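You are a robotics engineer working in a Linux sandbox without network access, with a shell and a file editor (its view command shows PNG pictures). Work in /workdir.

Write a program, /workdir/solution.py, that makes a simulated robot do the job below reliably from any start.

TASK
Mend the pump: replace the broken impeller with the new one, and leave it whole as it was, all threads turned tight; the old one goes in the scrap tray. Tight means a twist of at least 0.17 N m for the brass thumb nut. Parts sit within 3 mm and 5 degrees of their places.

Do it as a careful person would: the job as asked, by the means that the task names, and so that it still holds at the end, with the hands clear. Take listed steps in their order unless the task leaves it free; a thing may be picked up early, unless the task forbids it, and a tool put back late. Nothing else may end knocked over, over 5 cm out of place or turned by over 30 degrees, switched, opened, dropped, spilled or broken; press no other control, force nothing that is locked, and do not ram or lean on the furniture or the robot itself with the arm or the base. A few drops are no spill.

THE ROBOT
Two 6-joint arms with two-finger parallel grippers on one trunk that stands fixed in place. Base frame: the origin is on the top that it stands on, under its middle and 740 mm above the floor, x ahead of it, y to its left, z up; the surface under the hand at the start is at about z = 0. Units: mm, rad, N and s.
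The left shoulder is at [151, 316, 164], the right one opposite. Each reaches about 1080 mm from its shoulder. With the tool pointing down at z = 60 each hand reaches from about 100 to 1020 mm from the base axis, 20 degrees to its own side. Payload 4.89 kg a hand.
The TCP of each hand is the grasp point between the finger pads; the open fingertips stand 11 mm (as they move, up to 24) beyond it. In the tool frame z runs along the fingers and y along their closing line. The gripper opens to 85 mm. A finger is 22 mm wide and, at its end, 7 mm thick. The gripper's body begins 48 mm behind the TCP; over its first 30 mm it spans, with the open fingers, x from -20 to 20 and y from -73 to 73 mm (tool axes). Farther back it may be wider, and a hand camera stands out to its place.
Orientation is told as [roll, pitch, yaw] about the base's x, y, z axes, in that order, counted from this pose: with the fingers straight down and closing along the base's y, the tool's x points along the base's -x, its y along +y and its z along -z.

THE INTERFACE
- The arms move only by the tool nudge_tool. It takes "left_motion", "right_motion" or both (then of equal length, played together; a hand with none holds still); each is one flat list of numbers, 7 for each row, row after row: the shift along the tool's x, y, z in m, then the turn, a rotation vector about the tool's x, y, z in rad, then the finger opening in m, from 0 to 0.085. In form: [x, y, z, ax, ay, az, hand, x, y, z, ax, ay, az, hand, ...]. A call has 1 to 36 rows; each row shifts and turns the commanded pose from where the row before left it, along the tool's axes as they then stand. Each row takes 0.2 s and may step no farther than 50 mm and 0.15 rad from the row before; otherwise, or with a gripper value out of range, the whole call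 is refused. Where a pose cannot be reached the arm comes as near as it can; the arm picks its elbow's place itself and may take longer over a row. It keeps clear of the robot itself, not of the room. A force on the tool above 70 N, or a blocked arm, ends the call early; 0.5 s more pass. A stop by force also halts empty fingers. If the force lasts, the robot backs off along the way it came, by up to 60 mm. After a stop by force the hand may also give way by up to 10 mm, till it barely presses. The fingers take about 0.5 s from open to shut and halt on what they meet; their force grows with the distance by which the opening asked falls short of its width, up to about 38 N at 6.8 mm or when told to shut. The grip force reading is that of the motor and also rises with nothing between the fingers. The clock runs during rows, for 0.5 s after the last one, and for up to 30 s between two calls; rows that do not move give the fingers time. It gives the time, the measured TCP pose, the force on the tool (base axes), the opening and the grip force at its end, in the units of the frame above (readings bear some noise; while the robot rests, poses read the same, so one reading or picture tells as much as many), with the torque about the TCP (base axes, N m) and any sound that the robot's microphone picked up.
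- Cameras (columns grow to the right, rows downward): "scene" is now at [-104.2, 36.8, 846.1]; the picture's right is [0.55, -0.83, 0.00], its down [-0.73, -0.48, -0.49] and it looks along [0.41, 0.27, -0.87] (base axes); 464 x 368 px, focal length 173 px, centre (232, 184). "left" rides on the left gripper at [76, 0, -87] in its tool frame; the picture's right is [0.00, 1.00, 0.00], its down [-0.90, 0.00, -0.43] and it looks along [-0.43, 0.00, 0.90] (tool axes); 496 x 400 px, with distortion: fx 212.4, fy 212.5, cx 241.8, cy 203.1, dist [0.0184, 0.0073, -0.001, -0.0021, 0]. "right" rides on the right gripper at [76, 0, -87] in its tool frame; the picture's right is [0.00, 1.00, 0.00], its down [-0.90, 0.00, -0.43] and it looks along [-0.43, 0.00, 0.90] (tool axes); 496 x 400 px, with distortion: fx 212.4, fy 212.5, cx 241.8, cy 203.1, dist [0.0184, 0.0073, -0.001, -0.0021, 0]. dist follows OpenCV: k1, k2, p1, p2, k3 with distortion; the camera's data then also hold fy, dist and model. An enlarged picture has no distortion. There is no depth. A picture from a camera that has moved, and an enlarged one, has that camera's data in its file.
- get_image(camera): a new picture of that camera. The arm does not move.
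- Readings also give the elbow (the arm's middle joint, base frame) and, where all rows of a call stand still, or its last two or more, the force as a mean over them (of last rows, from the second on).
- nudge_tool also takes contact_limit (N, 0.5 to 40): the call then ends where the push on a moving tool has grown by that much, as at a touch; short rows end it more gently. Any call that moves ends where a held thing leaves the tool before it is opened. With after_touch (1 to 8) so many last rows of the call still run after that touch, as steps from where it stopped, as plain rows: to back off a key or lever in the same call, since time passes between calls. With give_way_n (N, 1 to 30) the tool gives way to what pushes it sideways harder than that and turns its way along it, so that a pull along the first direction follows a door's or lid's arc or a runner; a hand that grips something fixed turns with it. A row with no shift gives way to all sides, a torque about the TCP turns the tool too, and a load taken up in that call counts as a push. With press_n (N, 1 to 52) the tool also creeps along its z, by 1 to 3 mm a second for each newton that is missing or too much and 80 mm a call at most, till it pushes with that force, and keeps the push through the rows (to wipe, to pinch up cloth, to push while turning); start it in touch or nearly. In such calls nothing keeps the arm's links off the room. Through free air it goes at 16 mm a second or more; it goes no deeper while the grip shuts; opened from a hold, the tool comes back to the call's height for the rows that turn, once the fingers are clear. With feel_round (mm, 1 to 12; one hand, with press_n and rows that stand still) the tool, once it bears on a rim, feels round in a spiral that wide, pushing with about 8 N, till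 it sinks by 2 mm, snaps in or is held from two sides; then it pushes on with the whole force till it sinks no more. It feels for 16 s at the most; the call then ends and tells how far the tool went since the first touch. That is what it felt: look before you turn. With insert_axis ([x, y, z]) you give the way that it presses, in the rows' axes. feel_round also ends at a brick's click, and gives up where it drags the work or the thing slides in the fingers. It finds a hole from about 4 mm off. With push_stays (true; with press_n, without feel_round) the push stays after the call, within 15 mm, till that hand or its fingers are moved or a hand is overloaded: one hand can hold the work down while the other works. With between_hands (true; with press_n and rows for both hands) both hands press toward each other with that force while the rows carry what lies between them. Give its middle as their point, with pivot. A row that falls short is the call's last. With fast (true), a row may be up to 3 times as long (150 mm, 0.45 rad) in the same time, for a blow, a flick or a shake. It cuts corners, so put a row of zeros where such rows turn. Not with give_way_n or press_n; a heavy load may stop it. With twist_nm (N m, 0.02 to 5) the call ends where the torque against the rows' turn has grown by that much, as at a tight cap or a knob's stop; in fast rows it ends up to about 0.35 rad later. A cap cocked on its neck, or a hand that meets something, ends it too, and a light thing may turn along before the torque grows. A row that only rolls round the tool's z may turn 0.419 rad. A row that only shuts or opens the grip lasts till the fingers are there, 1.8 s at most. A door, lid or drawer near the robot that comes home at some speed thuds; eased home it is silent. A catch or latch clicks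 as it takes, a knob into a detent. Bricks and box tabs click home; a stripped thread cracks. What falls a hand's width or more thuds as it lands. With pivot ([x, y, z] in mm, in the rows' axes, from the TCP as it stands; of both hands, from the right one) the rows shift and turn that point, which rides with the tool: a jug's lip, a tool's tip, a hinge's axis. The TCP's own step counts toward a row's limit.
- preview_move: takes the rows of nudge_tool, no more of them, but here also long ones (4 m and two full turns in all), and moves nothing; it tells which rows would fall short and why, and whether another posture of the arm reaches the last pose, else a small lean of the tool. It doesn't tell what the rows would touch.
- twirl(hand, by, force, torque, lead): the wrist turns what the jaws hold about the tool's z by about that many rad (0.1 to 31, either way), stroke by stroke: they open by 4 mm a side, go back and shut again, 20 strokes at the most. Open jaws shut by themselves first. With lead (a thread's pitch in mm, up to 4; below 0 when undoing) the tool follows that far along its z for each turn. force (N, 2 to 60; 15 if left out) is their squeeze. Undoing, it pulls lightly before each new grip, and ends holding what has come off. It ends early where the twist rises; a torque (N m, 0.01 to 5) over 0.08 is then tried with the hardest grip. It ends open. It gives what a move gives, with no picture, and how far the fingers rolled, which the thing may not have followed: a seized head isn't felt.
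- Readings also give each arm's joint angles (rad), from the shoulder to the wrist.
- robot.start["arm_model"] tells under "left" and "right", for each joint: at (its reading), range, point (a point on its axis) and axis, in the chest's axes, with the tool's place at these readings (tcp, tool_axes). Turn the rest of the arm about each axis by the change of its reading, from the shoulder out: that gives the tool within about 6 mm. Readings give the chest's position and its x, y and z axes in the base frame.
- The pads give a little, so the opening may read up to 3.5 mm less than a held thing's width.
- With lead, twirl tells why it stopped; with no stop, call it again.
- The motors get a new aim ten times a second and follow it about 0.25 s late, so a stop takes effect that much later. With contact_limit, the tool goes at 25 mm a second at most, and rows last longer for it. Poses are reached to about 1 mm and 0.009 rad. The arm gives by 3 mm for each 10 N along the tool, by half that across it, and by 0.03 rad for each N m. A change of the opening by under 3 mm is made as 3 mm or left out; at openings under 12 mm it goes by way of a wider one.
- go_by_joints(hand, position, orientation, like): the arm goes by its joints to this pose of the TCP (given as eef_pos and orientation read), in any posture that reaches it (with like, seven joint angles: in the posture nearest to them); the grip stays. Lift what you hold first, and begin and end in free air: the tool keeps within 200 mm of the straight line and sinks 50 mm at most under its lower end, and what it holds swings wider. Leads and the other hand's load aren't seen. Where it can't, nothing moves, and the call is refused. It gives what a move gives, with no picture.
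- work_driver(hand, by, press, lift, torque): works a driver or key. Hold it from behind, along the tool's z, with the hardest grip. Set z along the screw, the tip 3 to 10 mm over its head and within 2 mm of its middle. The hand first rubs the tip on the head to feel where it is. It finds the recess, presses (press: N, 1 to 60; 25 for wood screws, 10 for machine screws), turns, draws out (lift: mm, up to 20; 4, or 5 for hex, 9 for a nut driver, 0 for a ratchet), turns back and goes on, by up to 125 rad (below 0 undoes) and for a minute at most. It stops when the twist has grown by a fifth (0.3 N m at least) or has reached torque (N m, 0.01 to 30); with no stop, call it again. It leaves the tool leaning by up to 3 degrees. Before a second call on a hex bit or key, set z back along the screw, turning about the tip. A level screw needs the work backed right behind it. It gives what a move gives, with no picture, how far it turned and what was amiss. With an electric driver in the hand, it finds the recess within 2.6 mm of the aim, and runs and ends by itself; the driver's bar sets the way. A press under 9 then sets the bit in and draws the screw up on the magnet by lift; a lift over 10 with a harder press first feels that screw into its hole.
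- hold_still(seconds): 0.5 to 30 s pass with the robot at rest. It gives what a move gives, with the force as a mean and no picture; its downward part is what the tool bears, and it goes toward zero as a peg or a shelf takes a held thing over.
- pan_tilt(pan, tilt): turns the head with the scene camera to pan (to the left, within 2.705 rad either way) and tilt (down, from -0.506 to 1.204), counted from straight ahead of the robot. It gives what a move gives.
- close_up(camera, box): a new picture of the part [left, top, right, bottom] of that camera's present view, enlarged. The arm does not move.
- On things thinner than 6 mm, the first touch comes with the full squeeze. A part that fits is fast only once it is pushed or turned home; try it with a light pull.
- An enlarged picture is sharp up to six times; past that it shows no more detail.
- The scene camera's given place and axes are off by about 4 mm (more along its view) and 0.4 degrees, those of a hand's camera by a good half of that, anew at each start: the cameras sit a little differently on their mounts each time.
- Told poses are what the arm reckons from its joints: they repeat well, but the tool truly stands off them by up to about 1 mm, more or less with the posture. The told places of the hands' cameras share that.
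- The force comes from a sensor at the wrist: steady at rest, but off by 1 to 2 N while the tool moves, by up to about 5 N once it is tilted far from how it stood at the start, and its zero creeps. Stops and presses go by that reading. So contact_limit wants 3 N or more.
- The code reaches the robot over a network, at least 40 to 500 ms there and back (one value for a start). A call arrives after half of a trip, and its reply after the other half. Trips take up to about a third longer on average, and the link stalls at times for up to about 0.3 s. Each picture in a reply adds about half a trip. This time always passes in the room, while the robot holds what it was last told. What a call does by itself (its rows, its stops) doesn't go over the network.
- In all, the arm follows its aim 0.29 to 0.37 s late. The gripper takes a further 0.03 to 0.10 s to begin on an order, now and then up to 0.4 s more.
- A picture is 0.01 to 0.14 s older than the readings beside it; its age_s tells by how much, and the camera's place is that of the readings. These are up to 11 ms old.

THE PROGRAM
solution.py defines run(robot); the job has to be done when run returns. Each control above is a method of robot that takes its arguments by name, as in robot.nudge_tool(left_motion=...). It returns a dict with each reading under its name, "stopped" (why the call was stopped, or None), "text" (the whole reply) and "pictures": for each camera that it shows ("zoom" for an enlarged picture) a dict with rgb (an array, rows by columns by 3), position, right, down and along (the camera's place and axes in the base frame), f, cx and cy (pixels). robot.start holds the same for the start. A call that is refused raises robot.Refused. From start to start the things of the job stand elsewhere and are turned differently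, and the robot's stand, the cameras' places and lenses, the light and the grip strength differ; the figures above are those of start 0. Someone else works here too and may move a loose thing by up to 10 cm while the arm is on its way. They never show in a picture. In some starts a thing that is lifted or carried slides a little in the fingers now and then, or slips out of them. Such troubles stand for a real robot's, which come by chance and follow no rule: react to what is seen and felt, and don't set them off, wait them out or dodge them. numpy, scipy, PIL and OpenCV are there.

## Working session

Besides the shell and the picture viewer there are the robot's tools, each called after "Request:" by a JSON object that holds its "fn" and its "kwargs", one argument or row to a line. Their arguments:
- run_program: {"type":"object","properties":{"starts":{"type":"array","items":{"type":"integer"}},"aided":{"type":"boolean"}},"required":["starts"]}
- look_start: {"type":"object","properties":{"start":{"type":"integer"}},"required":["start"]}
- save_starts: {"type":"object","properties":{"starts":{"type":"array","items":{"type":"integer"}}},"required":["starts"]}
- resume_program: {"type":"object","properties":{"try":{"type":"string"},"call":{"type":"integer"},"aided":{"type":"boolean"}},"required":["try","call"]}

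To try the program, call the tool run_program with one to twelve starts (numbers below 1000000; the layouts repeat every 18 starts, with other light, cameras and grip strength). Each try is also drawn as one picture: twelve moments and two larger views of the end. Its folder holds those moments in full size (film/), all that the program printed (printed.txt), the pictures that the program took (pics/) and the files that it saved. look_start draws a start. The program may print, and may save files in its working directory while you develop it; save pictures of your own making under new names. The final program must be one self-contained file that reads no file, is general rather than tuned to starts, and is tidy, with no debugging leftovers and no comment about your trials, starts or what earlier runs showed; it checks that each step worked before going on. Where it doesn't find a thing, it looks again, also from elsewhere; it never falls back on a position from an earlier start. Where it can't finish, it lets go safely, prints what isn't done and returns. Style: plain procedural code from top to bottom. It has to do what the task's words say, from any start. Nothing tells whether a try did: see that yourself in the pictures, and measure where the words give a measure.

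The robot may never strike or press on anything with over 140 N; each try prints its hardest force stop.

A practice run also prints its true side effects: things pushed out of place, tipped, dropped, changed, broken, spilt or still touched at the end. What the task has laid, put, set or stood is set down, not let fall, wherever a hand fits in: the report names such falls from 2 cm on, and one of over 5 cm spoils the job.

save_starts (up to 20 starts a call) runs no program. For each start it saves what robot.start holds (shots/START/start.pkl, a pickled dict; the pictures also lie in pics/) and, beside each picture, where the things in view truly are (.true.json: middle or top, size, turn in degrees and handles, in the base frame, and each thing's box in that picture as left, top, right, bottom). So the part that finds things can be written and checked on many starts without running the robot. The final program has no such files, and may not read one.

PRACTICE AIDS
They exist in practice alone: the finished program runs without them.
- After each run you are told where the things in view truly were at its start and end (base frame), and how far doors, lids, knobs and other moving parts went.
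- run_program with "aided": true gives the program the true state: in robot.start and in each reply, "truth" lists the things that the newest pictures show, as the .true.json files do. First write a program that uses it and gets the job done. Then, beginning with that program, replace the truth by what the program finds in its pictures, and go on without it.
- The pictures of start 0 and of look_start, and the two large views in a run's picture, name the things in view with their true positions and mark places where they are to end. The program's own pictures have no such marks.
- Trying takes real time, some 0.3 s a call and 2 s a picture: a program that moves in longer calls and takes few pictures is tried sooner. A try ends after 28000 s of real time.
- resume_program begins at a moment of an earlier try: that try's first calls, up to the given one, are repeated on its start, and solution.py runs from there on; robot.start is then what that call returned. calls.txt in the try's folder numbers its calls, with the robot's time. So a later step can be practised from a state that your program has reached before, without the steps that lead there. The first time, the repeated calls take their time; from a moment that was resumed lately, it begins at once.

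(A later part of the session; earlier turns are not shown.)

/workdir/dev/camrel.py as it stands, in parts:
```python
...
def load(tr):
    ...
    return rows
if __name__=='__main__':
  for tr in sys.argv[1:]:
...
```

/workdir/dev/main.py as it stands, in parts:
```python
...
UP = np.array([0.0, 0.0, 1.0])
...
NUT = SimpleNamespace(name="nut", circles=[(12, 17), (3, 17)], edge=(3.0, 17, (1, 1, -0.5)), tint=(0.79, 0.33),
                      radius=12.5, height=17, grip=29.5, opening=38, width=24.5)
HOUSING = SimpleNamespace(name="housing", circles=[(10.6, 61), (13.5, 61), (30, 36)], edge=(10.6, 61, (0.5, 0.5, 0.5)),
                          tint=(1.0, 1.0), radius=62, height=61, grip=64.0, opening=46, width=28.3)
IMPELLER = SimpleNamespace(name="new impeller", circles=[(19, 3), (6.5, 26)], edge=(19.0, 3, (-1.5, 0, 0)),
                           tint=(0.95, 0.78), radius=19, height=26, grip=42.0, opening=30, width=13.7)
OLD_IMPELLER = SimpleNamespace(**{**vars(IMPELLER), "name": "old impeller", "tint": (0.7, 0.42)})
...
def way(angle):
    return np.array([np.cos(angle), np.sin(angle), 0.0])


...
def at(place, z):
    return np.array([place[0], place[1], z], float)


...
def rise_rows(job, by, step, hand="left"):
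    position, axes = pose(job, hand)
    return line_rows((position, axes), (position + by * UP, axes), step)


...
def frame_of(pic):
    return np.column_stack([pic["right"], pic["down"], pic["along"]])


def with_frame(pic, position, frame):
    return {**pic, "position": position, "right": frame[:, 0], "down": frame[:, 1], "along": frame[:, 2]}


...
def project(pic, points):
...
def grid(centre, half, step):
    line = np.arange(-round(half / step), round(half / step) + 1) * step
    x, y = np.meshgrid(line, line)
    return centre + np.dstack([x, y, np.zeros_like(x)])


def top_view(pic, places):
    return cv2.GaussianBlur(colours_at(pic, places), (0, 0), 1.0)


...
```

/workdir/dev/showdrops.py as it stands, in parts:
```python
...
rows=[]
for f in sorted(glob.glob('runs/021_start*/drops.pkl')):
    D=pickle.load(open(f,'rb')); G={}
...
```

View /tmp/m.png

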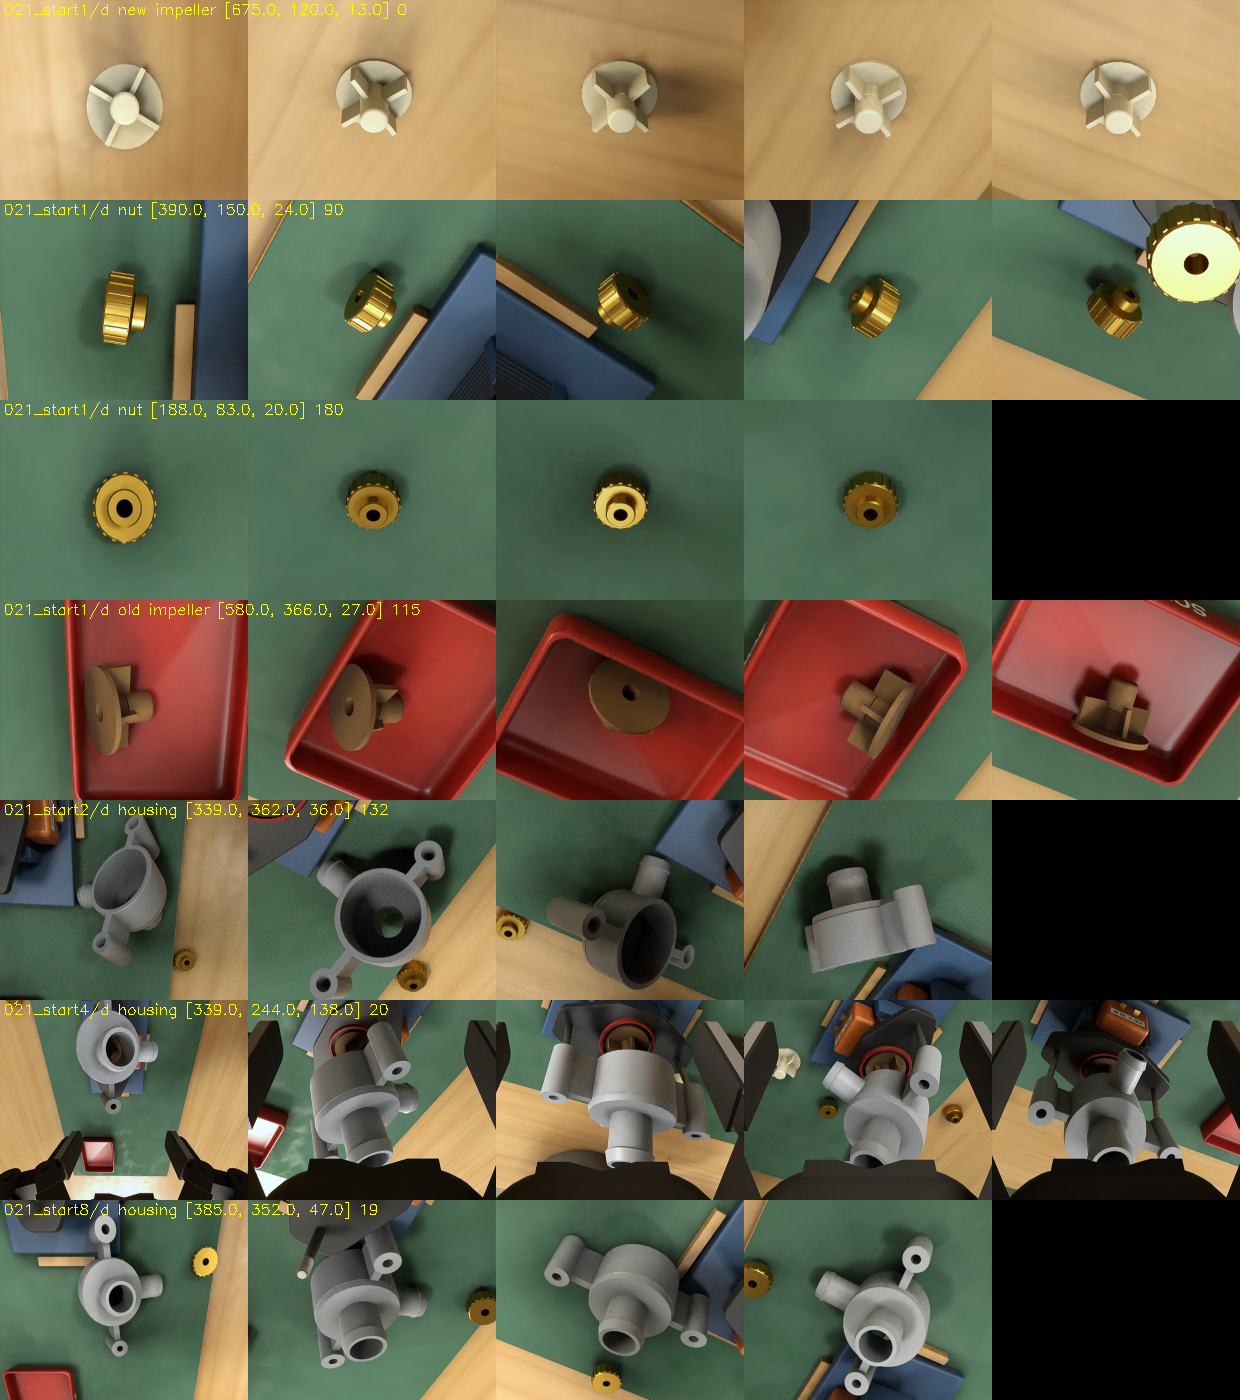

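```bash
cd /workdir; cat > dev/fitdev.py <<'E'
import sys,pickle,glob,time
sys.path.insert(0,'dev')
from main import *
from scipy.fft import fft2, ifft2
np.set_printoptions(precision=1,suppress=True,linewidth=200)
NUT.rims=[(3,0),(7,0),(12.3,7),(12.3,17),(3,17)]
IMPELLER.rims=OLD_IMPELLER.rims=[(3.5,0),(19,0),(19,3),(6.7,25.5)]
HOUSING.rims=[(26.5,0),(30,0),(30,36),(13.5,61),(10.6,61)]
def unit(v): return v/np.linalg.norm(v)
def rim_points(part, middle, axis):
    across = unit(np.cross(axis, [0.3, 0.9, 0.0]))
    angles = np.arange(64)[:, None] * np.pi / 32
    ring = np.cos(angles) * across + np.sin(angles) * np.cross(axis, across)
    return np.array([middle + (z - part.height / 2) * axis + radius * ring for radius, z in part.rims])
def edge_field(pic, places):
    gy, gx = np.gradient(np.log(top_view(pic, places) + 20), axis=(0, 1))
    return ((gx + 1j * gy) ** 2).sum(2) / ((gx * gx + gy * gy).sum(2) + 0.04 ** 2)
def fit_pose(pics, part, guess):
    step = max(part.rims)[0] / 22
    middles = guess + 1.5 * step * np.mgrid[-15:16, -15:16, -15:16].reshape(3, -1).T
    views = []
    for pic in pics:
        along = unit(guess - pic["position"])
        right = unit(np.cross(pic["down"], along))
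        view = with_frame({"f": np.linalg.norm(guess - pic["position"]) / step, "cx": 64, "cy": 64},
                          pic["position"], np.column_stack([right, np.cross(along, right), along]))
        field = edge_field(pic, guess + grid(np.zeros(3), 64 * step, step)[:128, :128] @ frame_of(view).T)
        u, v = np.int32(np.round(project(view, middles)) - 64) % 128
        views.append((view, fft2(np.complex64(field)), v * 128 + u))
    best = (0.0, guess, UP)
    for z, angle in zip(np.linspace(-1, 1, 1200), 2.39996 * np.arange(1200)):
        axis = np.sqrt(1 - z * z) * way(angle) + z * UP
        points, scores = rim_points(part, guess, axis), 0.0
        for view, spectrum, index in views:
            u, v = project(view, points)
            tangent = np.roll(u + 1j * v, 1, 1) - np.roll(u + 1j * v, -1, 1)
            pattern = np.zeros((128, 128), np.complex64)
            np.add.at(pattern, (np.int32(v + 0.5) % 128, np.int32(u + 0.5) % 128), -np.exp(2j * np.angle(tangent)) / u.size)
            scores = scores + ifft2(spectrum * fft2(pattern).conj()).real.ravel()[index] / len(views)
        if scores.max() > best[0]:
            best = (scores.max(), middles[scores.argmax()], axis)
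    return best
P={p.name:p for p in (NUT,HOUSING,IMPELLER,OLD_IMPELLER)}
def groups(pat):
  for f in sorted(glob.glob(pat)):
    D=pickle.load(open(f,'rb')); G={}
    for d in D:
        if d['tag']=='zoom': G.setdefault(d['n'],[]).append(d)
    for n,g in G.items(): yield f[5:17],g
def one(a):
    name,g=a
    rng=np.random.default_rng(1)
    t=g[0]['true']; part=P[g[0]['part']]; c=np.array(t['centre'])
    pics=[d['pic'] for d in g][:3]
    t0=time.time(); s,m,ax=fit_pose(pics,part,c+rng.uniform(-.5,.5,3)*max(part.rims)[0])
    s2,_,_=fit_pose(pics,part,c+np.array([1.8,1.2,0])*max(part.rims)[0])
    return f"{name} {part.name:13s} z{c[2]:.0f} score {s:.2f} off-target {s2:.2f} err {m-c} tilt {np.degrees(np.arccos(ax[2])):.0f} true {t['tilt']} {(time.time()-t0)/2:.1f}s"
if __name__=='__main__':
    from multiprocessing import Pool
    cv2.setNumThreads(1)
    A=[a for a in groups('runs/021_start*/drops.pkl') if a[1][0]['true']['centre'][2]!=122]
    with Pool(8) as p: print('\n'.join(p.map(one,A)))
E
nproc; OMP_NUM_THREADS=1 python3 dev/fitdev.py
```

```text
2
021_start0/d new impeller  z24 score 0.50 off-target 0.29 err [0.2 0.8 1. ] tilt 0 true 0 3.6s
021_start0/d nut           z20 score 0.51 off-target 0.23 err [-0.7  1.3 -1. ] tilt 5 true 0 3.8s
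021_start0/d housing       z42 score 0.53 off-target 0.32 err [ 10.6 -11.    1.6] tilt 10 true 0 3.9s
021_start1/d new impeller  z13 score 0.45 off-target 0.32 err [ 0.2 -0.5 -0.3] tilt 0 true 0 3.9s
021_start1/d nut           z24 score 0.48 off-target 0.39 err [-6.6 18.1  4.8] tilt 65 true 90 3.9s
021_start1/d nut           z20 score 0.68 off-target 0.24 err [1.  0.5 0.7] tilt 177 true 180 3.9s
021_start1/d housing       z42 score 0.53 off-target 0.31 err [  8.5 -11.    1.6] tilt 8 true 0 3.9s
021_start1/d old impeller  z27 score 0.55 off-target 0.51 err [18.4 -3.1 -4.2] tilt 75 true 115 3.7s
021_start10/ new impeller  z24 score 0.47 off-target 0.33 err [ 0.2 -0.5  1. ] tilt 5 true 0 3.8s
021_start10/ housing       z42 score 0.56 off-target 0.34 err [  6.5 -11.    3.6] tilt 6 true 0 4.0s
021_start17/ new impeller  z24 score 0.49 off-target 0.38 err [ 0.2  0.8 -0.3] tilt 3 true 0 3.9s
021_start17/ nut           z20 score 0.53 off-target 0.32 err [-0.7  0.5  0.7] tilt 6 true 0 4.0s
021_start17/ housing       z42 score 0.56 off-target 0.37 err [  6.5 -13.1   3.6] tilt 3 true 0 4.0s
021_start2/d new impeller  z24 score 0.50 off-target 0.38 err [ 0.2 -0.5 -1.6] tilt 0 true 0 3.8s
021_start2/d housing       z36 score 0.55 off-target 0.29 err [-7.8  3.3  5.7] tilt 135 true 132 3.9s
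021_start3/d new impeller  z24 score 0.46 off-target 0.31 err [ 0.2  0.8 -0.3] tilt 0 true 0 3.9s
021_start4/d new impeller  z24 score 0.48 off-target 0.35 err [ 0.2  0.8 -0.3] tilt 0 true 0 4.0s
021_start4/d nut           z20 score 0.54 off-target 0.22 err [ 1.  -0.3 -1. ] tilt 0 true 0 4.1s
021_start4/d housing       z138 score 0.33 off-target 0.32 err [  6.5 -11.  -41.4] tilt 7 true 20 4.1s
021_start5/d new impeller  z24 score 0.49 off-target 0.40 err [ 0.2 -0.5 -0.3] tilt 0 true 0 3.9s
021_start5/d housing       z42 score 0.55 off-target 0.37 err [  8.5 -11.   -0.4] tilt 3 true 0 4.1s
021_start6/d new impeller  z24 score 0.53 off-target 0.45 err [18.4 -3.1 -5.5] tilt 65 true 0 4.0s
021_start7/d new impeller  z24 score 0.48 off-target 0.34 err [ 0.2 -0.5 -0.3] tilt 0 true 0 3.9s
021_start7/d housing       z109 score 0.50 off-target 0.36 err [ 6.5 -9.   7.7] tilt 16 true 4 4.1s
021_start8/d new impeller  z24 score 0.50 off-target 0.36 err [-1.1 -0.5 -0.3] tilt 0 true 0 2.3s
021_start8/d housing       z47 score 0.47 off-target 0.32 err [10.6 -9.   5.7] tilt 19 true 19 2.2s
021_start9/d new impeller  z24 score 0.51 off-target 0.32 err [ 0.2 -0.5 -0.3] tilt 0 true 0 2.1s
021_start9/d housing       z42 score 0.53 off-target 0.37 err [ 10.6 -11.    3.6] tilt 8 true 0 2.1s
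```

```bash
cd /workdir; ls; ls dev; ls runs | tail -30; wc -l dev/*.py; sed -n 1,330p dev/main.py
```

```text
dev
mont.py
pics
runs
shots
solution.py
start0
survey.py
ba2.py
base.py
build.py
camrel.py
drop.py
e1.py
e10.py
e11.py
e12.py
e2.py
e3.py
e4.py
e5.py
e6.py
e7.py
e8.py
e9.py
fitdev.py
lg.sh
main.py
main_v1.py
mk.sh
mont.py
s1.py
showdrops.py
spy.txt
t1.py
t2.py
t3.py
t4.py
vis.py
wrap.py
019_start2
019_start3
019_start4
019_start5
019_start6
019_start7
019_start8
019_start9
020_start0
020_start10
020_start11
020_start12
020_start13
020_start14
020_start16
020_start3
020_start4
020_start6
021_start0
021_start1
021_start10
021_start17
021_start2
021_start3
021_start4
021_start5
021_start6
021_start7
021_start8
021_start9
    35 dev/ba2.py
    91 dev/base.py
    21 dev/build.py
    27 dev/camrel.py
    59 dev/drop.py
    28 dev/e1.py
    44 dev/e10.py
    49 dev/e11.py
    45 dev/e12.py
    26 dev/e2.py
    24 dev/e3.py
    12 dev/e4.py
    22 dev/e5.py
    48 dev/e6.py
    25 dev/e7.py
    25 dev/e8.py
    48 dev/e9.py
    62 dev/fitdev.py
   962 dev/main.py
   948 dev/main_v1.py
    13 dev/mont.py
    22 dev/s1.py
    13 dev/showdrops.py
    15 dev/t1.py
    28 dev/t2.py
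    27 dev/t3.py
    22 dev/t4.py
    60 dev/vis.py
    62 dev/wrap.py
  2863 total
"""Mend the pump: nuts off, housing off, old impeller to the tray, new one on, housing on, nuts tight.

The left hand does the work and finds everything with its own camera. The right hand holds the motor
down while the old impeller is pulled. Lengths are in mm, heights are over the table, and the place of
a part is the middle of its foot.
"""
from types import SimpleNamespace

import cv2
import numpy as np
from scipy.ndimage import gaussian_filter1d
from scipy.optimize import least_squares
from scipy.spatial.transform import Rotation

UP = np.array([0.0, 0.0, 1.0])
TOOL_DOWN = np.diag([-1.0, 1.0, -1.0])
ARM_OFFSET = 134.0      # the hand stands this far beside the plane of its arm
WRIST_LIMIT = 2.9
STROKE = 2 * WRIST_LIMIT
ROW_TURN = 0.14
ALL_ROUND = np.arange(24) * np.pi / 12
GIVE = 0.3              # mm for each N along the tool
TIP = 23.6              # shut fingertips beyond the TCP
CAMERA_OUT = 76.0
RIGHT_REST = np.array([380.0, -260.0, 320.0])

BOARD_TOP = 11.0
TRAY_FLOOR = 15.0
FLANGE_TOP = 74.0
EAR_TOP = 108.0
THREAD_START = 114.0
STUD_TOP = 118.0
CLEAR = 142.0           # whatever is above this clears the whole pump
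STUDS = (54.0, -49.0)   # from the shaft along the pump's heading
PITCH = 1.0
TIGHT = 0.17

# circles: (radius, height) of the level circles that a thing shows. edge: the one that is measured, with
# the weights of log red, green and blue that rise across it outward. tint: green / red and blue / red.
# grip: height of the TCP over the foot. opening and width: of the fingers before and in the grip.
NUT = SimpleNamespace(name="nut", circles=[(12, 17), (3, 17)], edge=(3.0, 17, (1, 1, -0.5)), tint=(0.79, 0.33),
                      radius=12.5, height=17, grip=29.5, opening=38, width=24.5)
HOUSING = SimpleNamespace(name="housing", circles=[(10.6, 61), (13.5, 61), (30, 36)], edge=(10.6, 61, (0.5, 0.5, 0.5)),
                          tint=(1.0, 1.0), radius=62, height=61, grip=64.0, opening=46, width=28.3)
IMPELLER = SimpleNamespace(name="new impeller", circles=[(19, 3), (6.5, 26)], edge=(19.0, 3, (-1.5, 0, 0)),
                           tint=(0.95, 0.78), radius=19, height=26, grip=42.0, opening=30, width=13.7)
OLD_IMPELLER = SimpleNamespace(**{**vars(IMPELLER), "name": "old impeller", "tint": (0.7, 0.42)})
EAR = SimpleNamespace(name="ear", circles=[(3.3, 34), (9, 34)], edge=(3.3, 34, (0.5, 0.5, 0.5)))
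SEAL = SimpleNamespace(name="seal", circles=[(22, 3), (24.7, 3)], edge=(24.7, 0.6, (-1, 1, 0)))
STUD = SimpleNamespace(name="stud", circles=[(2.2, 0), (3, -1)], edge=None)
BOARD_COLOUR = np.array([60.0, 82.0, 65.0])


class Trouble(Exception):
    """A step did not work."""


class Dropped(Trouble):
    """A part has left the fingers."""


# ---------------------------------------------------------------- geometry

def way(angle):
    return np.array([np.cos(angle), np.sin(angle), 0.0])


def bearing(vector):
    return np.arctan2(vector[1], vector[0])


def wrap(angle):
    return (angle + np.pi) % (2 * np.pi) - np.pi


def at(place, z):
    return np.array([place[0], place[1], z], float)


def apart(a, b):
    return np.linalg.norm((np.asarray(a) - b)[..., :2], axis=-1)


def upright(yaw, lean=0.0):
    """Tool axes with the fingers down and the camera looking toward yaw; a lean tips the fingers that way."""
    return Rotation.from_euler("z", yaw).as_matrix() @ TOOL_DOWN @ Rotation.from_euler("y", -lean).as_matrix()


def stud_place(job, which, z):
    return at(job.shaft + STUDS[which] * way(job.heading), z)


# ---------------------------------------------------------------- motion

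def pose(job, hand="left"):
    axes = Rotation.from_euler("xyz", job.reading[hand + "_orientation"]).as_matrix() @ TOOL_DOWN
    return np.array(job.reading[hand + "_eef_pos"]) - job.level * UP, axes


def height(job):
    return pose(job)[0][2]


def tool_yaw(job):
    return bearing(pose(job)[1][:, 1]) - np.pi / 2


def wrist_angle(job):
    return job.reading["left_joint angles"][6]


def push(job, hand="left"):
    """The force with which the tool bears downward."""
    return job.reading.get(hand + "_mean force", job.reading[hand + "_contact_force"])[2]


def twist(job):
    return job.reading["left_wrist_torque"][2]


def rest_rows(count):
    return [[0.0] * 6] * count


def roll_rows(angle, most=0.415):
    count = int(np.ceil(abs(angle) / most))
    return [[0, 0, 0, 0, 0, angle / count] for _ in range(count)]


def line_rows(start, end, step):
    """Rows from one pose straight to another."""
    shift, axes = end[0] - start[0], start[1]
    turn = Rotation.from_matrix(axes.T @ end[1]).as_rotvec()
    count = int(np.ceil(max(1, np.linalg.norm(shift) / step, np.linalg.norm(turn) / ROW_TURN)))
    rows = []
    for _ in range(count):
        rows.append([*(axes.T @ shift / count), *(turn / count)])
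        axes = axes @ Rotation.from_rotvec(turn / count).as_matrix()
    return rows


def rise_rows(job, by, step, hand="left"):
    position, axes = pose(job, hand)
    return line_rows((position, axes), (position + by * UP, axes), step)


def play(job, rows, hand="left", **limits):
    """Play rows of shift and turn with the hand's present opening; tell whether they were stopped."""
    for first in range(0, len(rows), 36):
        motion = [[*np.divide(row[:3], 1000), *row[3:], job.opening[hand] / 1000] for row in rows[first:first + 36]]
        job.reading = job.robot.nudge_tool(**{hand + "_motion": np.ravel(motion).tolist()}, **limits)
        if job.held and job.reading["left_opening"] < job.held.width - 6:
            name, job.held = job.held.name, None
            raise Dropped(f"the {name} left the fingers")
        if job.reading["stopped"]:
            return True
    return False


def arrive(job, rows, position, hand="left"):
    if play(job, rows, hand) or np.linalg.norm(pose(job, hand)[0] - position) > 6:
        raise Trouble(f"the {hand} hand did not get to {np.round(position)}")


def move(job, position, axes=None, hand="left", step=40.0, pause=0):
    """A straight move through free air."""
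    end = (position, upright(tool_yaw(job)) if axes is None else axes)
    arrive(job, line_rows(pose(job, hand), end, step) + rest_rows(pause), position, hand)


def arm_swing(job, place):
    """The yaw that the left tool has over this place when its wrist joint is at zero."""
    return bearing(place - job.base) + np.arcsin(min(1.0, ARM_OFFSET / apart(place, job.base)))


def safe_height(job):
    return CLEAR + (job.held.grip if job.held else TIP + 10)


def travel(job, position, yaw, pause=0):
    """In one call: rise clear of the pump, turn the hand, go across and come down to the position."""
    here, axes = pose(job)
    first = (at(here, max(here[2], safe_height(job))), upright(tool_yaw(job)))
    wrist = np.clip(wrap(yaw - arm_swing(job, position)), -WRIST_LIMIT, WRIST_LIMIT)
    swing = wrap(arm_swing(job, position) + wrist_angle(job) - tool_yaw(job))
    turn = swing + wrist - wrist_angle(job)
    on_the_way = min(2.5, max(abs(swing), ROW_TURN * apart(here, position) / 40))
    roll = turn - np.clip(turn, -on_the_way, on_the_way)
    over = (at(position, max(position[2], safe_height(job))), upright(tool_yaw(job) + turn))
    rows = line_rows((here, axes), first, 40.0) + (roll_rows(-roll) or rest_rows(1))
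    rows += line_rows((first[0], upright(tool_yaw(job) + roll)), over, 40.0)
    if position[2] < over[0][2]:
        rows += rest_rows(1) + line_rows(over, (position, over[1]), 40.0)
    arrive(job, rows + rest_rows(pause), position)


def settle(job, target, yaw, point=np.zeros(3), within=0.6):
    """Bring a point that rides with the tool to the target, as closely as the joints allow."""
    for _ in range(7):
        position, axes = pose(job)
        miss = target - position - axes @ point
        straight = np.abs(axes - upright(yaw)).max() < 0.009
        if straight and np.hypot(*miss[:2]) < within and abs(miss[2]) < 0.8:
            return
        if straight and np.linalg.norm(miss) < 2:
            move(job, position + 0.7 * miss, axes)
        else:
            move(job, target - upright(yaw) @ point, upright(yaw), step=10.0)


def feel_down(job, lowest, near=8.0, limit=4.0):
    """Lower the left hand, slowly over the last stretch; give the height at which it touches, or None."""
    way_down = height(job) - lowest
    quick = max(0.0, way_down - near)
    rows = (rise_rows(job, -quick, 3.0) if quick else []) + rise_rows(job, quick - way_down, 1.0)
    free = push(job)
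    if play(job, rows, contact_limit=limit):
        return height(job) + GIVE * (push(job) - free)
    return None


def set_fingers(job, opening, hand="left"):
    if hand == "left":
        job.held = None
    job.opening[hand] = opening
    play(job, rest_rows(3), hand)


def grip(job, part):
    set_fingers(job, 0)
    if abs(job.reading["left_opening"] - part.width) > 2.5:
        set_fingers(job, part.opening)
        raise Trouble(f"the fingers missed the {part.name}")
    job.held = part


def clearance(job, position, axes, opening):
    """The least gap between the left hand in this pose and the pump, the robot or a loose thing."""
    ahead, left = way(job.heading), way(job.heading + np.pi / 2)
    pump = [(0, 0, 32, 135), (0, 0, 40, 75), (52, 0, 13, 125), (-48, 0, 13, 125), (0, 42, 16, 105)]
    pump += [(a, 0, 24, 75) for a in (-42, 42)] + [(a, b, 32, 20) for a in (-48, 0, 48) for b in (-28, 28)]
    things = [(job.shaft + a * ahead + b * left, radius, top) for a, b, radius, top in pump]
    things += [(job.base, 110, 400), (np.zeros(3), 70, 900), *job.lying.values()]
    half = opening / 2
    balls = [(0, 0, -80, 42), (0, 0, -150, 55), (0, 0, -230, 60), (CAMERA_OUT, 0, -87, 32)]
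    balls += [(x, side * y, z, radius) for side in (-1, 1) for x, y, z, radius in
              ((-6, half + 3, 18, 6), (6, half + 3, 18, 6), (0, half + 6, 2, 11), (0, half + 18, -18, 16), (0, 45, -48, 26))]
    balls = np.array(balls)
    middles = position + balls[:, :3] @ axes.T
    return min(np.min(np.hypot(np.maximum(apart(middles, place) - radius, 0), np.maximum(middles[:, 2] - top, 0)) - balls[:, 3])
               for place, radius, top in things)


def ease(job, position, yaw, opening, lean=0.0):
    """A merit of a pose: high with room round the hand and with little turning of the wrist to get there."""
    wrist = wrap(yaw - arm_swing(job, position))
    room = min(clearance(job, position, upright(yaw, lean), opening), 20.0)
    return room - 100 * (abs(wrist) > WRIST_LIMIT - 0.15) - 2 * abs(wrist - wrist_angle(job))


def clear_yaw(job, foot, part, choices=ALL_ROUND):
    """The best yaw for holding the part where it stands at this place."""
    return max(choices, key=lambda yaw: ease(job, foot + part.grip * UP, yaw, part.opening))


# ---------------------------------------------------------------- pictures

def frame_of(pic):
    return np.column_stack([pic["right"], pic["down"], pic["along"]])


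def with_frame(pic, position, frame):
    return {**pic, "position": position, "right": frame[:, 0], "down": frame[:, 1], "along": frame[:, 2]}


def corrected(job, pic):
    """A picture of the left hand, placed by the tool's pose and the calibration, with a neutral colour cast."""
    position, axes = pose(job)
    frame = axes @ job.mount[1]
    pic = with_frame(pic, position + axes @ job.mount[0] + frame @ job.lens[:3],
                     frame @ Rotation.from_rotvec(job.lens[3:6]).as_matrix())
    scale = 1 + job.lens[6]
    return {**pic, "f": pic["f"] * scale, "fy": pic.get("fy", pic["f"]) * scale,
            "rgb": (pic["rgb"] * job.gains).astype(np.float32)}


def picture(job):
    return corrected(job, job.robot.get_image(camera="left")["pictures"]["left"])


def close_up(job, centre, radius):
    """An enlarged picture of the left hand that shows a level disc."""
    view = corrected(job, job.robot.start["pictures"]["left"])
    u, v = project(view, [centre + radius * way(a) for a in np.arange(12) * np.pi / 6])
    rows, columns = view["rgb"].shape[:2]
    share = np.clip(max(np.ptp(u) / columns, np.ptp(v) / rows), 1 / 6, 0.9)
    left = np.clip((u.min() + u.max() - share * columns) / 2, 0, columns * (1 - share))
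    top = np.clip((v.min() + v.max() - share * rows) / 2, 0, rows * (1 - share))
    box = [int(left), int(top), int(left + share * columns), int(top + share * rows)]
    return corrected(job, job.robot.close_up(camera="left", box=box)["pictures"]["zoom"])


def project(pic, points):
    d = np.asarray(points, float) - pic["position"]
    depth = np.maximum(d @ pic["along"], 1.0)
    x, y = d @ pic["right"] / depth, d @ pic["down"] / depth
    if "dist" in pic:
        k1, k2, p1, p2, k3 = pic["dist"]
        r2 = np.minimum(x * x + y * y, 4.0)
        g = 1 + r2 * (k1 + r2 * (k2 + r2 * k3))
        x, y = x * g + 2 * p1 * x * y + p2 * (r2 + 2 * x * x), y * g + p1 * (r2 + 2 * y * y) + 2 * p2 * x * y
    return pic["cx"] + pic["f"] * x, pic["cy"] + pic.get("fy", pic["f"]) * y


def colours_at(pic, points):
    u, v = project(pic, points)
    return cv2.remap(pic["rgb"].astype(np.float32), np.float32(u - 0.5), np.float32(v - 0.5), cv2.INTER_LINEAR)


def grid(centre, half, step):
    line = np.arange(-round(half / step), round(half / step) + 1) * step
    x, y = np.meshgrid(line, line)
    return centre + np.dstack([x, y, np.zeros_like(x)])


def top_view(pic, places):
    return cv2.GaussianBlur(colours_at(pic, places), (0, 0), 1.0)


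def is_green(view):
```

```bash
cd /workdir; sed -n 330,700p dev/main.py
```

```text
def is_green(view):
    return (view[..., 1] > 1.06 * view[..., 0] + 1) & (view[..., 1] > 1.04 * view[..., 2] + 1)


def has_tint(view, tint):
    red = view[..., 0] + 1
    return (np.abs(view[..., 1] / red - tint[0]) < 0.13) & (np.abs(view[..., 2] / red - tint[1]) < 0.17) & (red > 25)


def largest_patch(mask):
    _, labels, stats, _ = cv2.connectedComponentsWithStats(np.uint8(mask))
    return mask & (labels == 1 + np.argmax(stats[1:, cv2.CC_STAT_AREA])) if mask.any() else mask


def circle_scores(pic, places, step, circles):
    """For each place, from -1 to 1, how well the picture's edges follow the circles of a thing standing there."""
    total = 0.0
    for radius, z in circles:
        gy, gx = np.gradient(np.log(top_view(pic, places + z * UP) + 20), axis=(0, 1))
        power = (gx * gx + gy * gy).sum(2) + 0.04 ** 2
        size = int(radius / step) + 3
        y, x = np.mgrid[-size:size + 1, -size:size + 1]
        band = np.exp(-0.5 * ((np.hypot(x, y) - radius / step) / 0.7) ** 2)
        twice = 2 * np.arctan2(y, x)
        total = total + (cv2.filter2D((gx * gx - gy * gy).sum(2) / power, -1, band * np.cos(twice))
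                         + cv2.filter2D((2 * gx * gy).sum(2) / power, -1, band * np.sin(twice))) / band.sum()
    return total / len(circles)


def fit_edge(pic, foot, edge):
    """Refine a place by the edge of one circle; also give the share of that edge which is seen."""
    radius, z, weights = edge
    rays = np.array([way(a) for a in np.arange(90) * np.pi / 45])
    terms = np.column_stack([rays[:, :2], np.ones(len(rays))])
    offsets = np.linspace(-1, 1, 41)
    for _ in range(3):
        shade = np.log(colours_at(pic, foot + z * UP + rays[:, None] * (radius + offsets)[:, None]) + 20) @ weights
        slope = gaussian_filter1d(shade, 3, axis=1, order=1, mode="nearest")
        found = offsets[slope.argmax(1)]
        clear = (slope.max(1) > 0.004) & (np.abs(found) < 1)
        fit = np.zeros(3)
        for spread in (0.5, 0.3, 0.2, 0.12, 0.12):
            trust = clear / (1 + ((found - terms @ fit) / spread) ** 2) ** 2
            fit = np.linalg.solve(terms.T @ (trust[:, None] * terms) + 0.1 * np.eye(3), terms.T @ (trust * found))
        foot = foot + at(fit, 0)
    return foot, np.mean(clear & (np.abs(found - terms @ fit) < 0.25))


def locate(pic, thing, guess, reach):
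    """The exact place of a thing that stands within reach of the guess, or None."""
    size = max(radius for radius, _ in thing.circles)
    step = np.clip(size / 30, 0.1, 0.4)
    places = grid(guess, reach + size + 2, step)
    scores = np.where(apart(places, guess) <= reach, circle_scores(pic, places, step, thing.circles), -1)
    foot = places[np.unravel_index(scores.argmax(), scores.shape)]
    if scores.max() < 0.2:
        return None
    if thing.edge is None:
        return foot
    foot, seen = fit_edge(pic, foot, thing.edge)
    return foot if seen > 0.45 else None


def look_at(job, thing, guess, reach):
    radius, z = thing.circles[0]
    pic = close_up(job, guess + z * UP, radius + reach + 6)
    return locate(pic, thing, guess, reach), pic


def measure(job, thing, guess, reach=6.0):
    """The place of a thing on the pump, with its height, from two opposite sides."""
    z = thing.circles[0][1]
    lines = []
    for wrist in np.array([-0.5, 0.5, -0.25, 0.75]) * np.pi * (-1 if wrist_angle(job) > 0 else 1):
        travel(job, at(guess, max(guess[2] + z + 55, safe_height(job))), arm_swing(job, guess) + wrist, pause=2)
        foot, pic = look_at(job, thing, guess, reach)
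        if foot is not None:
            ray = foot + z * UP - pic["position"]
            lines.append((pic["position"], np.eye(3) - np.outer(ray, ray) / (ray @ ray)))
        if len(lines) == 2:
            return np.linalg.solve(sum(across for _, across in lines), sum(across @ eye for eye, across in lines)) - z * UP
    raise Trouble(f"the {thing.name} is not seen on the pump")


def measure_stud(job, which):
    """The tip of a stud, seen from straight above with the hand on either side of it."""
    guess = stud_place(job, which, STUD_TOP)
    found = []
    for yaw in job.heading + np.array([0.5, -0.5, 0.2, -0.8]) * np.pi:
        travel(job, at(guess + CAMERA_OUT * way(yaw), safe_height(job)), yaw, pause=2)
        tip, _ = look_at(job, STUD, guess, 4.0)
        for other in found:
            if tip is not None and apart(tip, other) < 1.0:
                return (tip + other) / 2
        found += [] if tip is None else [tip]
    raise Trouble("a stud is not seen")


# ---------------------------------------------------------------- finding the work

def find_board(job):
    """The middle of the green board and the way in which it runs, by the head camera."""
    places = grid(at(job.base, BOARD_TOP), 800, 5.0)
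    pic = job.robot.start["pictures"]["scene"]
    for pan in (0.6, 0.0, 1.2, -0.6, None):
        green = is_green(top_view(pic, places)) & (apart(places, job.base) < 800)
        board = places[largest_patch(green)][:, :2]
        if len(board) * 25 > 60000:
            middle, (width, length), angle = cv2.minAreaRect(np.float32(board))
            along = way(np.radians(angle) + (length > width) * np.pi / 2)
            return at(middle, BOARD_TOP), bearing(along * np.sign(along[:2] @ middle))
        if pan is not None:
            job.reading = job.robot.pan_tilt(pan=pan, tilt=1.0)
            pic = job.robot.get_image(camera="scene")["pictures"]["scene"]
    raise Trouble("the work board is not seen")


def spot_pump(pic, around):
    """The shaft and heading of the pump, roughly, by its housing between two nuts; or None."""
    places = grid(at(around, 0), 300, 1.0)
    housing = circle_scores(pic, places + FLANGE_TOP * UP, 1.0, HOUSING.circles)
    nuts = cv2.dilate(circle_scores(pic, places + EAR_TOP * UP, 1.0, NUT.circles), np.ones((5, 5)))
    best = (0.5, None)
    for heading in np.arange(120) * np.pi / 60:
        shifted = [np.roll(nuts, np.round(-stud * way(heading)[1::-1]).astype(int), (0, 1)) for stud in STUDS]
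        scores = (housing + shifted[0] + shifted[1]) / 3
        if scores.max() > best[0]:
            best = (scores.max(), (places[np.unravel_index(scores.argmax(), scores.shape)], heading))
    return best[1]


def find_pump(job):
    job.board, job.along = find_board(job)
    for shift, turn in ((0, 0), (0, np.pi), (180, 0), (-120, 0)):
        over = job.board + shift * way(job.along)
        travel(job, at(over, 300), job.along + turn, pause=1)
        pic = picture(job)
        view = top_view(pic, grid(over, 300, 3.0))
        found = spot_pump(pic, over)
        if found and is_green(view).any():
            gains = BOARD_COLOUR / np.median(view[is_green(view)], axis=0)
            job.gains = gains / gains.mean()
            job.shaft, job.heading = found
            return
    raise Trouble("the pump is not seen")


def take_level(job):
    """Touch the top of a nut, so that heights count from the table on which the pump stands."""
    set_fingers(job, 0)
    top = stud_place(job, 0, EAR_TOP + NUT.height + TIP)
    travel(job, top + 20 * UP, job.heading)
    touch = feel_down(job, top[2] - 10, near=16)
    if touch is None:
        raise Trouble("there is no nut where one was seen")
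    job.level = touch - top[2]
    set_fingers(job, 85)


def calibrate(job):
    """Look at the nuts and the inlet from all round; solve for their places and the camera's errors together."""
    things = [NUT, NUT, HOUSING]
    feet = np.array([stud_place(job, 0, EAR_TOP), stud_place(job, 1, EAR_TOP), at(job.shaft, FLANGE_TOP)])
    tops = feet + np.array([thing.height * UP for thing in things])
    sights = []
    for wrist, z, out in ((2.4, 185, 0), (0.8, 185, 0), (-0.8, 185, 0), (-2.4, 185, 0), (-1.6, 270, 60), (1.6, 270, 60)):
        yaw = arm_swing(job, job.shaft) + wrist
        travel(job, at(job.shaft + out * way(yaw), z), yaw, pause=2)
        pic = close_up(job, tops.mean(0), 76)
        for index, thing in enumerate(things):
            foot = locate(pic, thing, feet[index], 10.0)
            if foot is not None:
                frame = frame_of(pic)
                sights.append((index, pic["position"], frame, frame.T @ (foot + thing.height * UP - pic["position"])))
    if len(sights) < 13:
        raise Trouble("the pump is not seen clearly")

    def misses(x):
        points, out = x[7:].reshape(3, 3), []
        for index, eye, frame, ray in sights:
            eye = eye + frame @ x[:3]
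            ray = frame @ Rotation.from_rotvec(x[3:6]).apply(ray * [1, 1, 1 + x[6]])
            out += list((eye + ray * (points[index, 2] - eye[2]) / ray[2] - points[index])[:2] / 0.1)
        spacing = apart(points[0], points[1]) - (STUDS[0] - STUDS[1])
        return np.r_[out, x[:3] / 3, x[3:6] / 0.005, x[6] / 0.01, (points - tops)[:, 2] / 0.3, spacing / 0.1]

    fit = least_squares(misses, np.r_[np.zeros(7), tops.ravel()], loss="soft_l1", x_scale="jac")
    if np.median(np.abs(fit.fun)) > 2:
        raise Trouble("the views of the pump do not agree")
    job.lens = fit.x[:7]
    one, other, inlet = fit.x[7:].reshape(3, 3)
    if apart(one, inlet) < apart(other, inlet):
        one, other = other, one
    take_studs(job, one, other)


def take_studs(job, first, second):
    job.heading = bearing(first - second)
    job.shaft = at((first + second) / 2 - np.mean(STUDS) * way(job.heading), 0)


def spot_part(job, pic, part, around, floor=BOARD_TOP):
    """Rough places of upright parts of this kind in a picture, the likeliest first."""
    places = grid(at(around, floor), 260, 1.0)
    scores = circle_scores(pic, places, 1.0, part.circles)
    radius, z = max(part.circles)
    tinted = cv2.blur(np.float32(has_tint(top_view(pic, places + z * UP), part.tint)), (int(1.4 * radius),) * 2)
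    scores = np.where((tinted > 0.4) & (apart(places, job.shaft) > 60), scores, 0)
    found = []
    while scores.max() > 0.45 and len(found) < 3:
        found.append(places[np.unravel_index(scores.argmax(), scores.shape)])
        scores[apart(places, found[-1]) < 2 * radius] = 0
    return found


def spot_tray(job, pic, around):
    """The middle of the red tray's floor, or None."""
    places = grid(at(around, TRAY_FLOOR + 12), 330, 2.0)
    view = top_view(pic, places)
    red = (view[..., 0] > 1.65 * view[..., 1]) & (view[..., 0] > 1.5 * view[..., 2]) & (view[..., 0] > 30)
    tray = places[largest_patch(red & (apart(places, job.shaft) > 90))][:, :2]
    if len(tray) < 200:
        return None
    middle, size, _ = cv2.minAreaRect(np.float32(tray))
    return at(middle, TRAY_FLOOR) if 75 < min(size) < 105 and 100 < max(size) < 130 else None


def survey(job):
    """Look along the board both ways: note the bare board, the new impeller and the tray."""
    job.map = grid(at(job.shaft, BOARD_TOP), 330, 3.0)
    job.bare = np.zeros(job.map.shape[:2], bool)
    for yaw in (job.along, job.along + np.pi):
        travel(job, at(job.shaft + 50 * way(yaw), 290), yaw, pause=1)
        pic = picture(job)
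        job.bare |= is_green(top_view(pic, job.map))
        for place in spot_part(job, pic, IMPELLER, job.shaft)[:1]:
            job.lying.setdefault("new impeller", (place, IMPELLER.radius, BOARD_TOP + IMPELLER.height))
        tray = spot_tray(job, pic, job.shaft)
        if tray is not None:
            job.lying.setdefault("tray", (tray, 68, 33))


def free_spot(job, part):
    """A bare place on the board for a part; the housing keeps off the side from which the right hand comes."""
    room = 3.0 * cv2.distanceTransform(np.uint8(job.bare), cv2.DIST_L2, 5) - part.radius
    for place, radius, _ in job.lying.values():
        room = np.minimum(room, apart(job.map, place) - radius - part.radius)
    ahead = (job.map - job.shaft) @ way(job.along)
    allowed = (apart(job.map, job.shaft) > 115 + part.radius) & (apart(job.map, job.base) > 300)
    if part is HOUSING:
        allowed &= ahead > 0
    merit = np.where(allowed, np.minimum(room, 45) - 0.1 * apart(job.map, job.shaft), -np.inf)
    if part is not HOUSING:
        merit -= 15 * (ahead > 0)
    best = np.unravel_index(merit.argmax(), merit.shape)
    if not allowed[best] or room[best] < 3:
        raise Trouble(f"there is no room on the board for the {part.name}")
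    return job.map[best]


# ---------------------------------------------------------------- handling parts

def lift(job, by=10):
    """Raise a gripped part gently off its place."""
    if play(job, rise_rows(job, 4, 2.0) + rise_rows(job, by - 4, 4.0), contact_limit=7):
        raise Trouble(f"the {job.held.name} does not come free")


def put_down(job, spot, yaw):
    """Set the held part down at a spot and leave it; False where something is in the way."""
    part = job.held
    rest = spot[2] + part.grip
    travel(job, at(spot, rest + 40), yaw)
    touch = feel_down(job, rest - 8, near=16)
    if touch is None or touch > rest + 12:
        move(job, at(spot, safe_height(job)))
        return False
    set_fingers(job, part.opening)
    move(job, at(spot, height(job) + 50))
    return True


def lay_aside(job, key):
    part = job.held
    for _ in range(3):
        spot = free_spot(job, part)
        yaw = clear_yaw(job, spot, part, [tool_yaw(job)] if part is HOUSING else ALL_ROUND)
        if put_down(job, spot, yaw):
            job.lying[key] = (spot, part.radius, BOARD_TOP + part.height)
            return
        job.bare &= apart(job.map, spot) > 40
    raise Trouble(f"the {part.name} could not be set down")


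def ears_of(pic, foot, guess=None):
    """The housing's two ear holes, the one on the longer arm first; or None."""
    if guess is None:
        places = grid(foot, 70, 0.5)
        scores = cv2.dilate(circle_scores(pic, places, 0.5, EAR.circles), np.ones((5, 5)))
        headings = np.arange(360) * np.pi / 180
        index = [np.round(140 + 2 * stud * np.array([np.sin(headings), np.cos(headings)])).astype(int) for stud in STUDS]
        guess = headings[np.argmax(scores[tuple(index[0])] + scores[tuple(index[1])])]
    ears = [locate(pic, EAR, foot + stud * way(guess), 3.0) for stud in STUDS]
    if ears[0] is None or ears[1] is None or abs(apart(*ears) - (STUDS[0] - STUDS[1])) > 2:
        return None
    return ears


def find_part(job, part, key):
    """Find a loose part, first where it was last; give its exact place, with the hand over it and turned to grip."""
    last = [job.lying.pop(key)[0]] if key in job.lying else []
    viewpoints = last + [job.shaft + a * way(job.along) + b * way(job.along + np.pi / 2)
                         for a, b in ((-170, -40), (0, -130), (170, 0), (0, 60))]
    job.opening["left"] = 85
    for viewpoint in viewpoints:
        travel(job, at(viewpoint + 30 * way(job.along), 230), job.along, pause=1)
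        places = spot_part(job, picture(job), part, viewpoint)
        for place in sorted(places, key=lambda place: apart(place, viewpoint)):
            yaw = clear_yaw(job, place, part)
            if part is HOUSING:
                ears = ears_of(close_up(job, place + 34 * UP, 75), place)
                if ears is None:
                    continue
                yaw = clear_yaw(job, place, part, bearing(ears[0] - ears[1]) + np.array([0, np.pi]))
            travel(job, place + (part.grip + 55) * UP, yaw, pause=2)
            foot, _ = look_at(job, part, place, 12.0)
            if foot is not None:
                return foot, ears if part is HOUSING else None
    raise Trouble(f"the {part.name} is not seen")


def held_points(job, part, guess):
    """Where the held part's foot is in the tool's axes (for the housing: the feet of its ears), or None."""
    position, axes = pose(job)
    points = position + guess @ axes.T
    thing = EAR if part is HOUSING else part
    radius, z = thing.circles[0]
    pic = close_up(job, points.mean(0) + z * UP, apart(points[0], points[-1]) / 2 + radius + 8)
    found = [locate(pic, thing, point, 3.0) for point in points]
    return None if any(point is None for point in found) else (np.array(found) - position) @ axes


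def fetch(job, part, key):
    """Pick a loose part up; give the points by which it is held, as held_points does."""
    foot, ears = find_part(job, part, key)
    job.lying[key] = (foot, part.radius, BOARD_TOP + part.height)
    yaw = tool_yaw(job)
    job.opening["left"] = part.opening
    move(job, foot + (part.grip + 30) * UP, pause=1)
    if play(job, rise_rows(job, -28, 4.0), contact_limit=5):
        raise Trouble(f"something is in the way of the grip on the {part.name}")
    settle(job, foot + part.grip * UP, yaw)
    grip(job, part)
    position, axes = pose(job)
    points = np.array([foot] if ears is None else [foot + stud * way(bearing(ears[0] - ears[1])) for stud in STUDS])
    points = (points - position) @ axes
    points[:, 1] -= ((foot - position) @ axes)[1]
    if part is not IMPELLER:
        points = held_points(job, part, points)
    if points is None:
        set_fingers(job, part.opening)
        raise Trouble(f"the {part.name} does not sit right in the fingers")
    lift(job)
    del job.lying[key]
    return points


def check_hold(job, points):
    now = held_points(job, job.held, points)
    if now is None or np.abs(now - points).max() > 0.5:
        raise Trouble(f"the {job.held.name} has slid in the fingers")
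```

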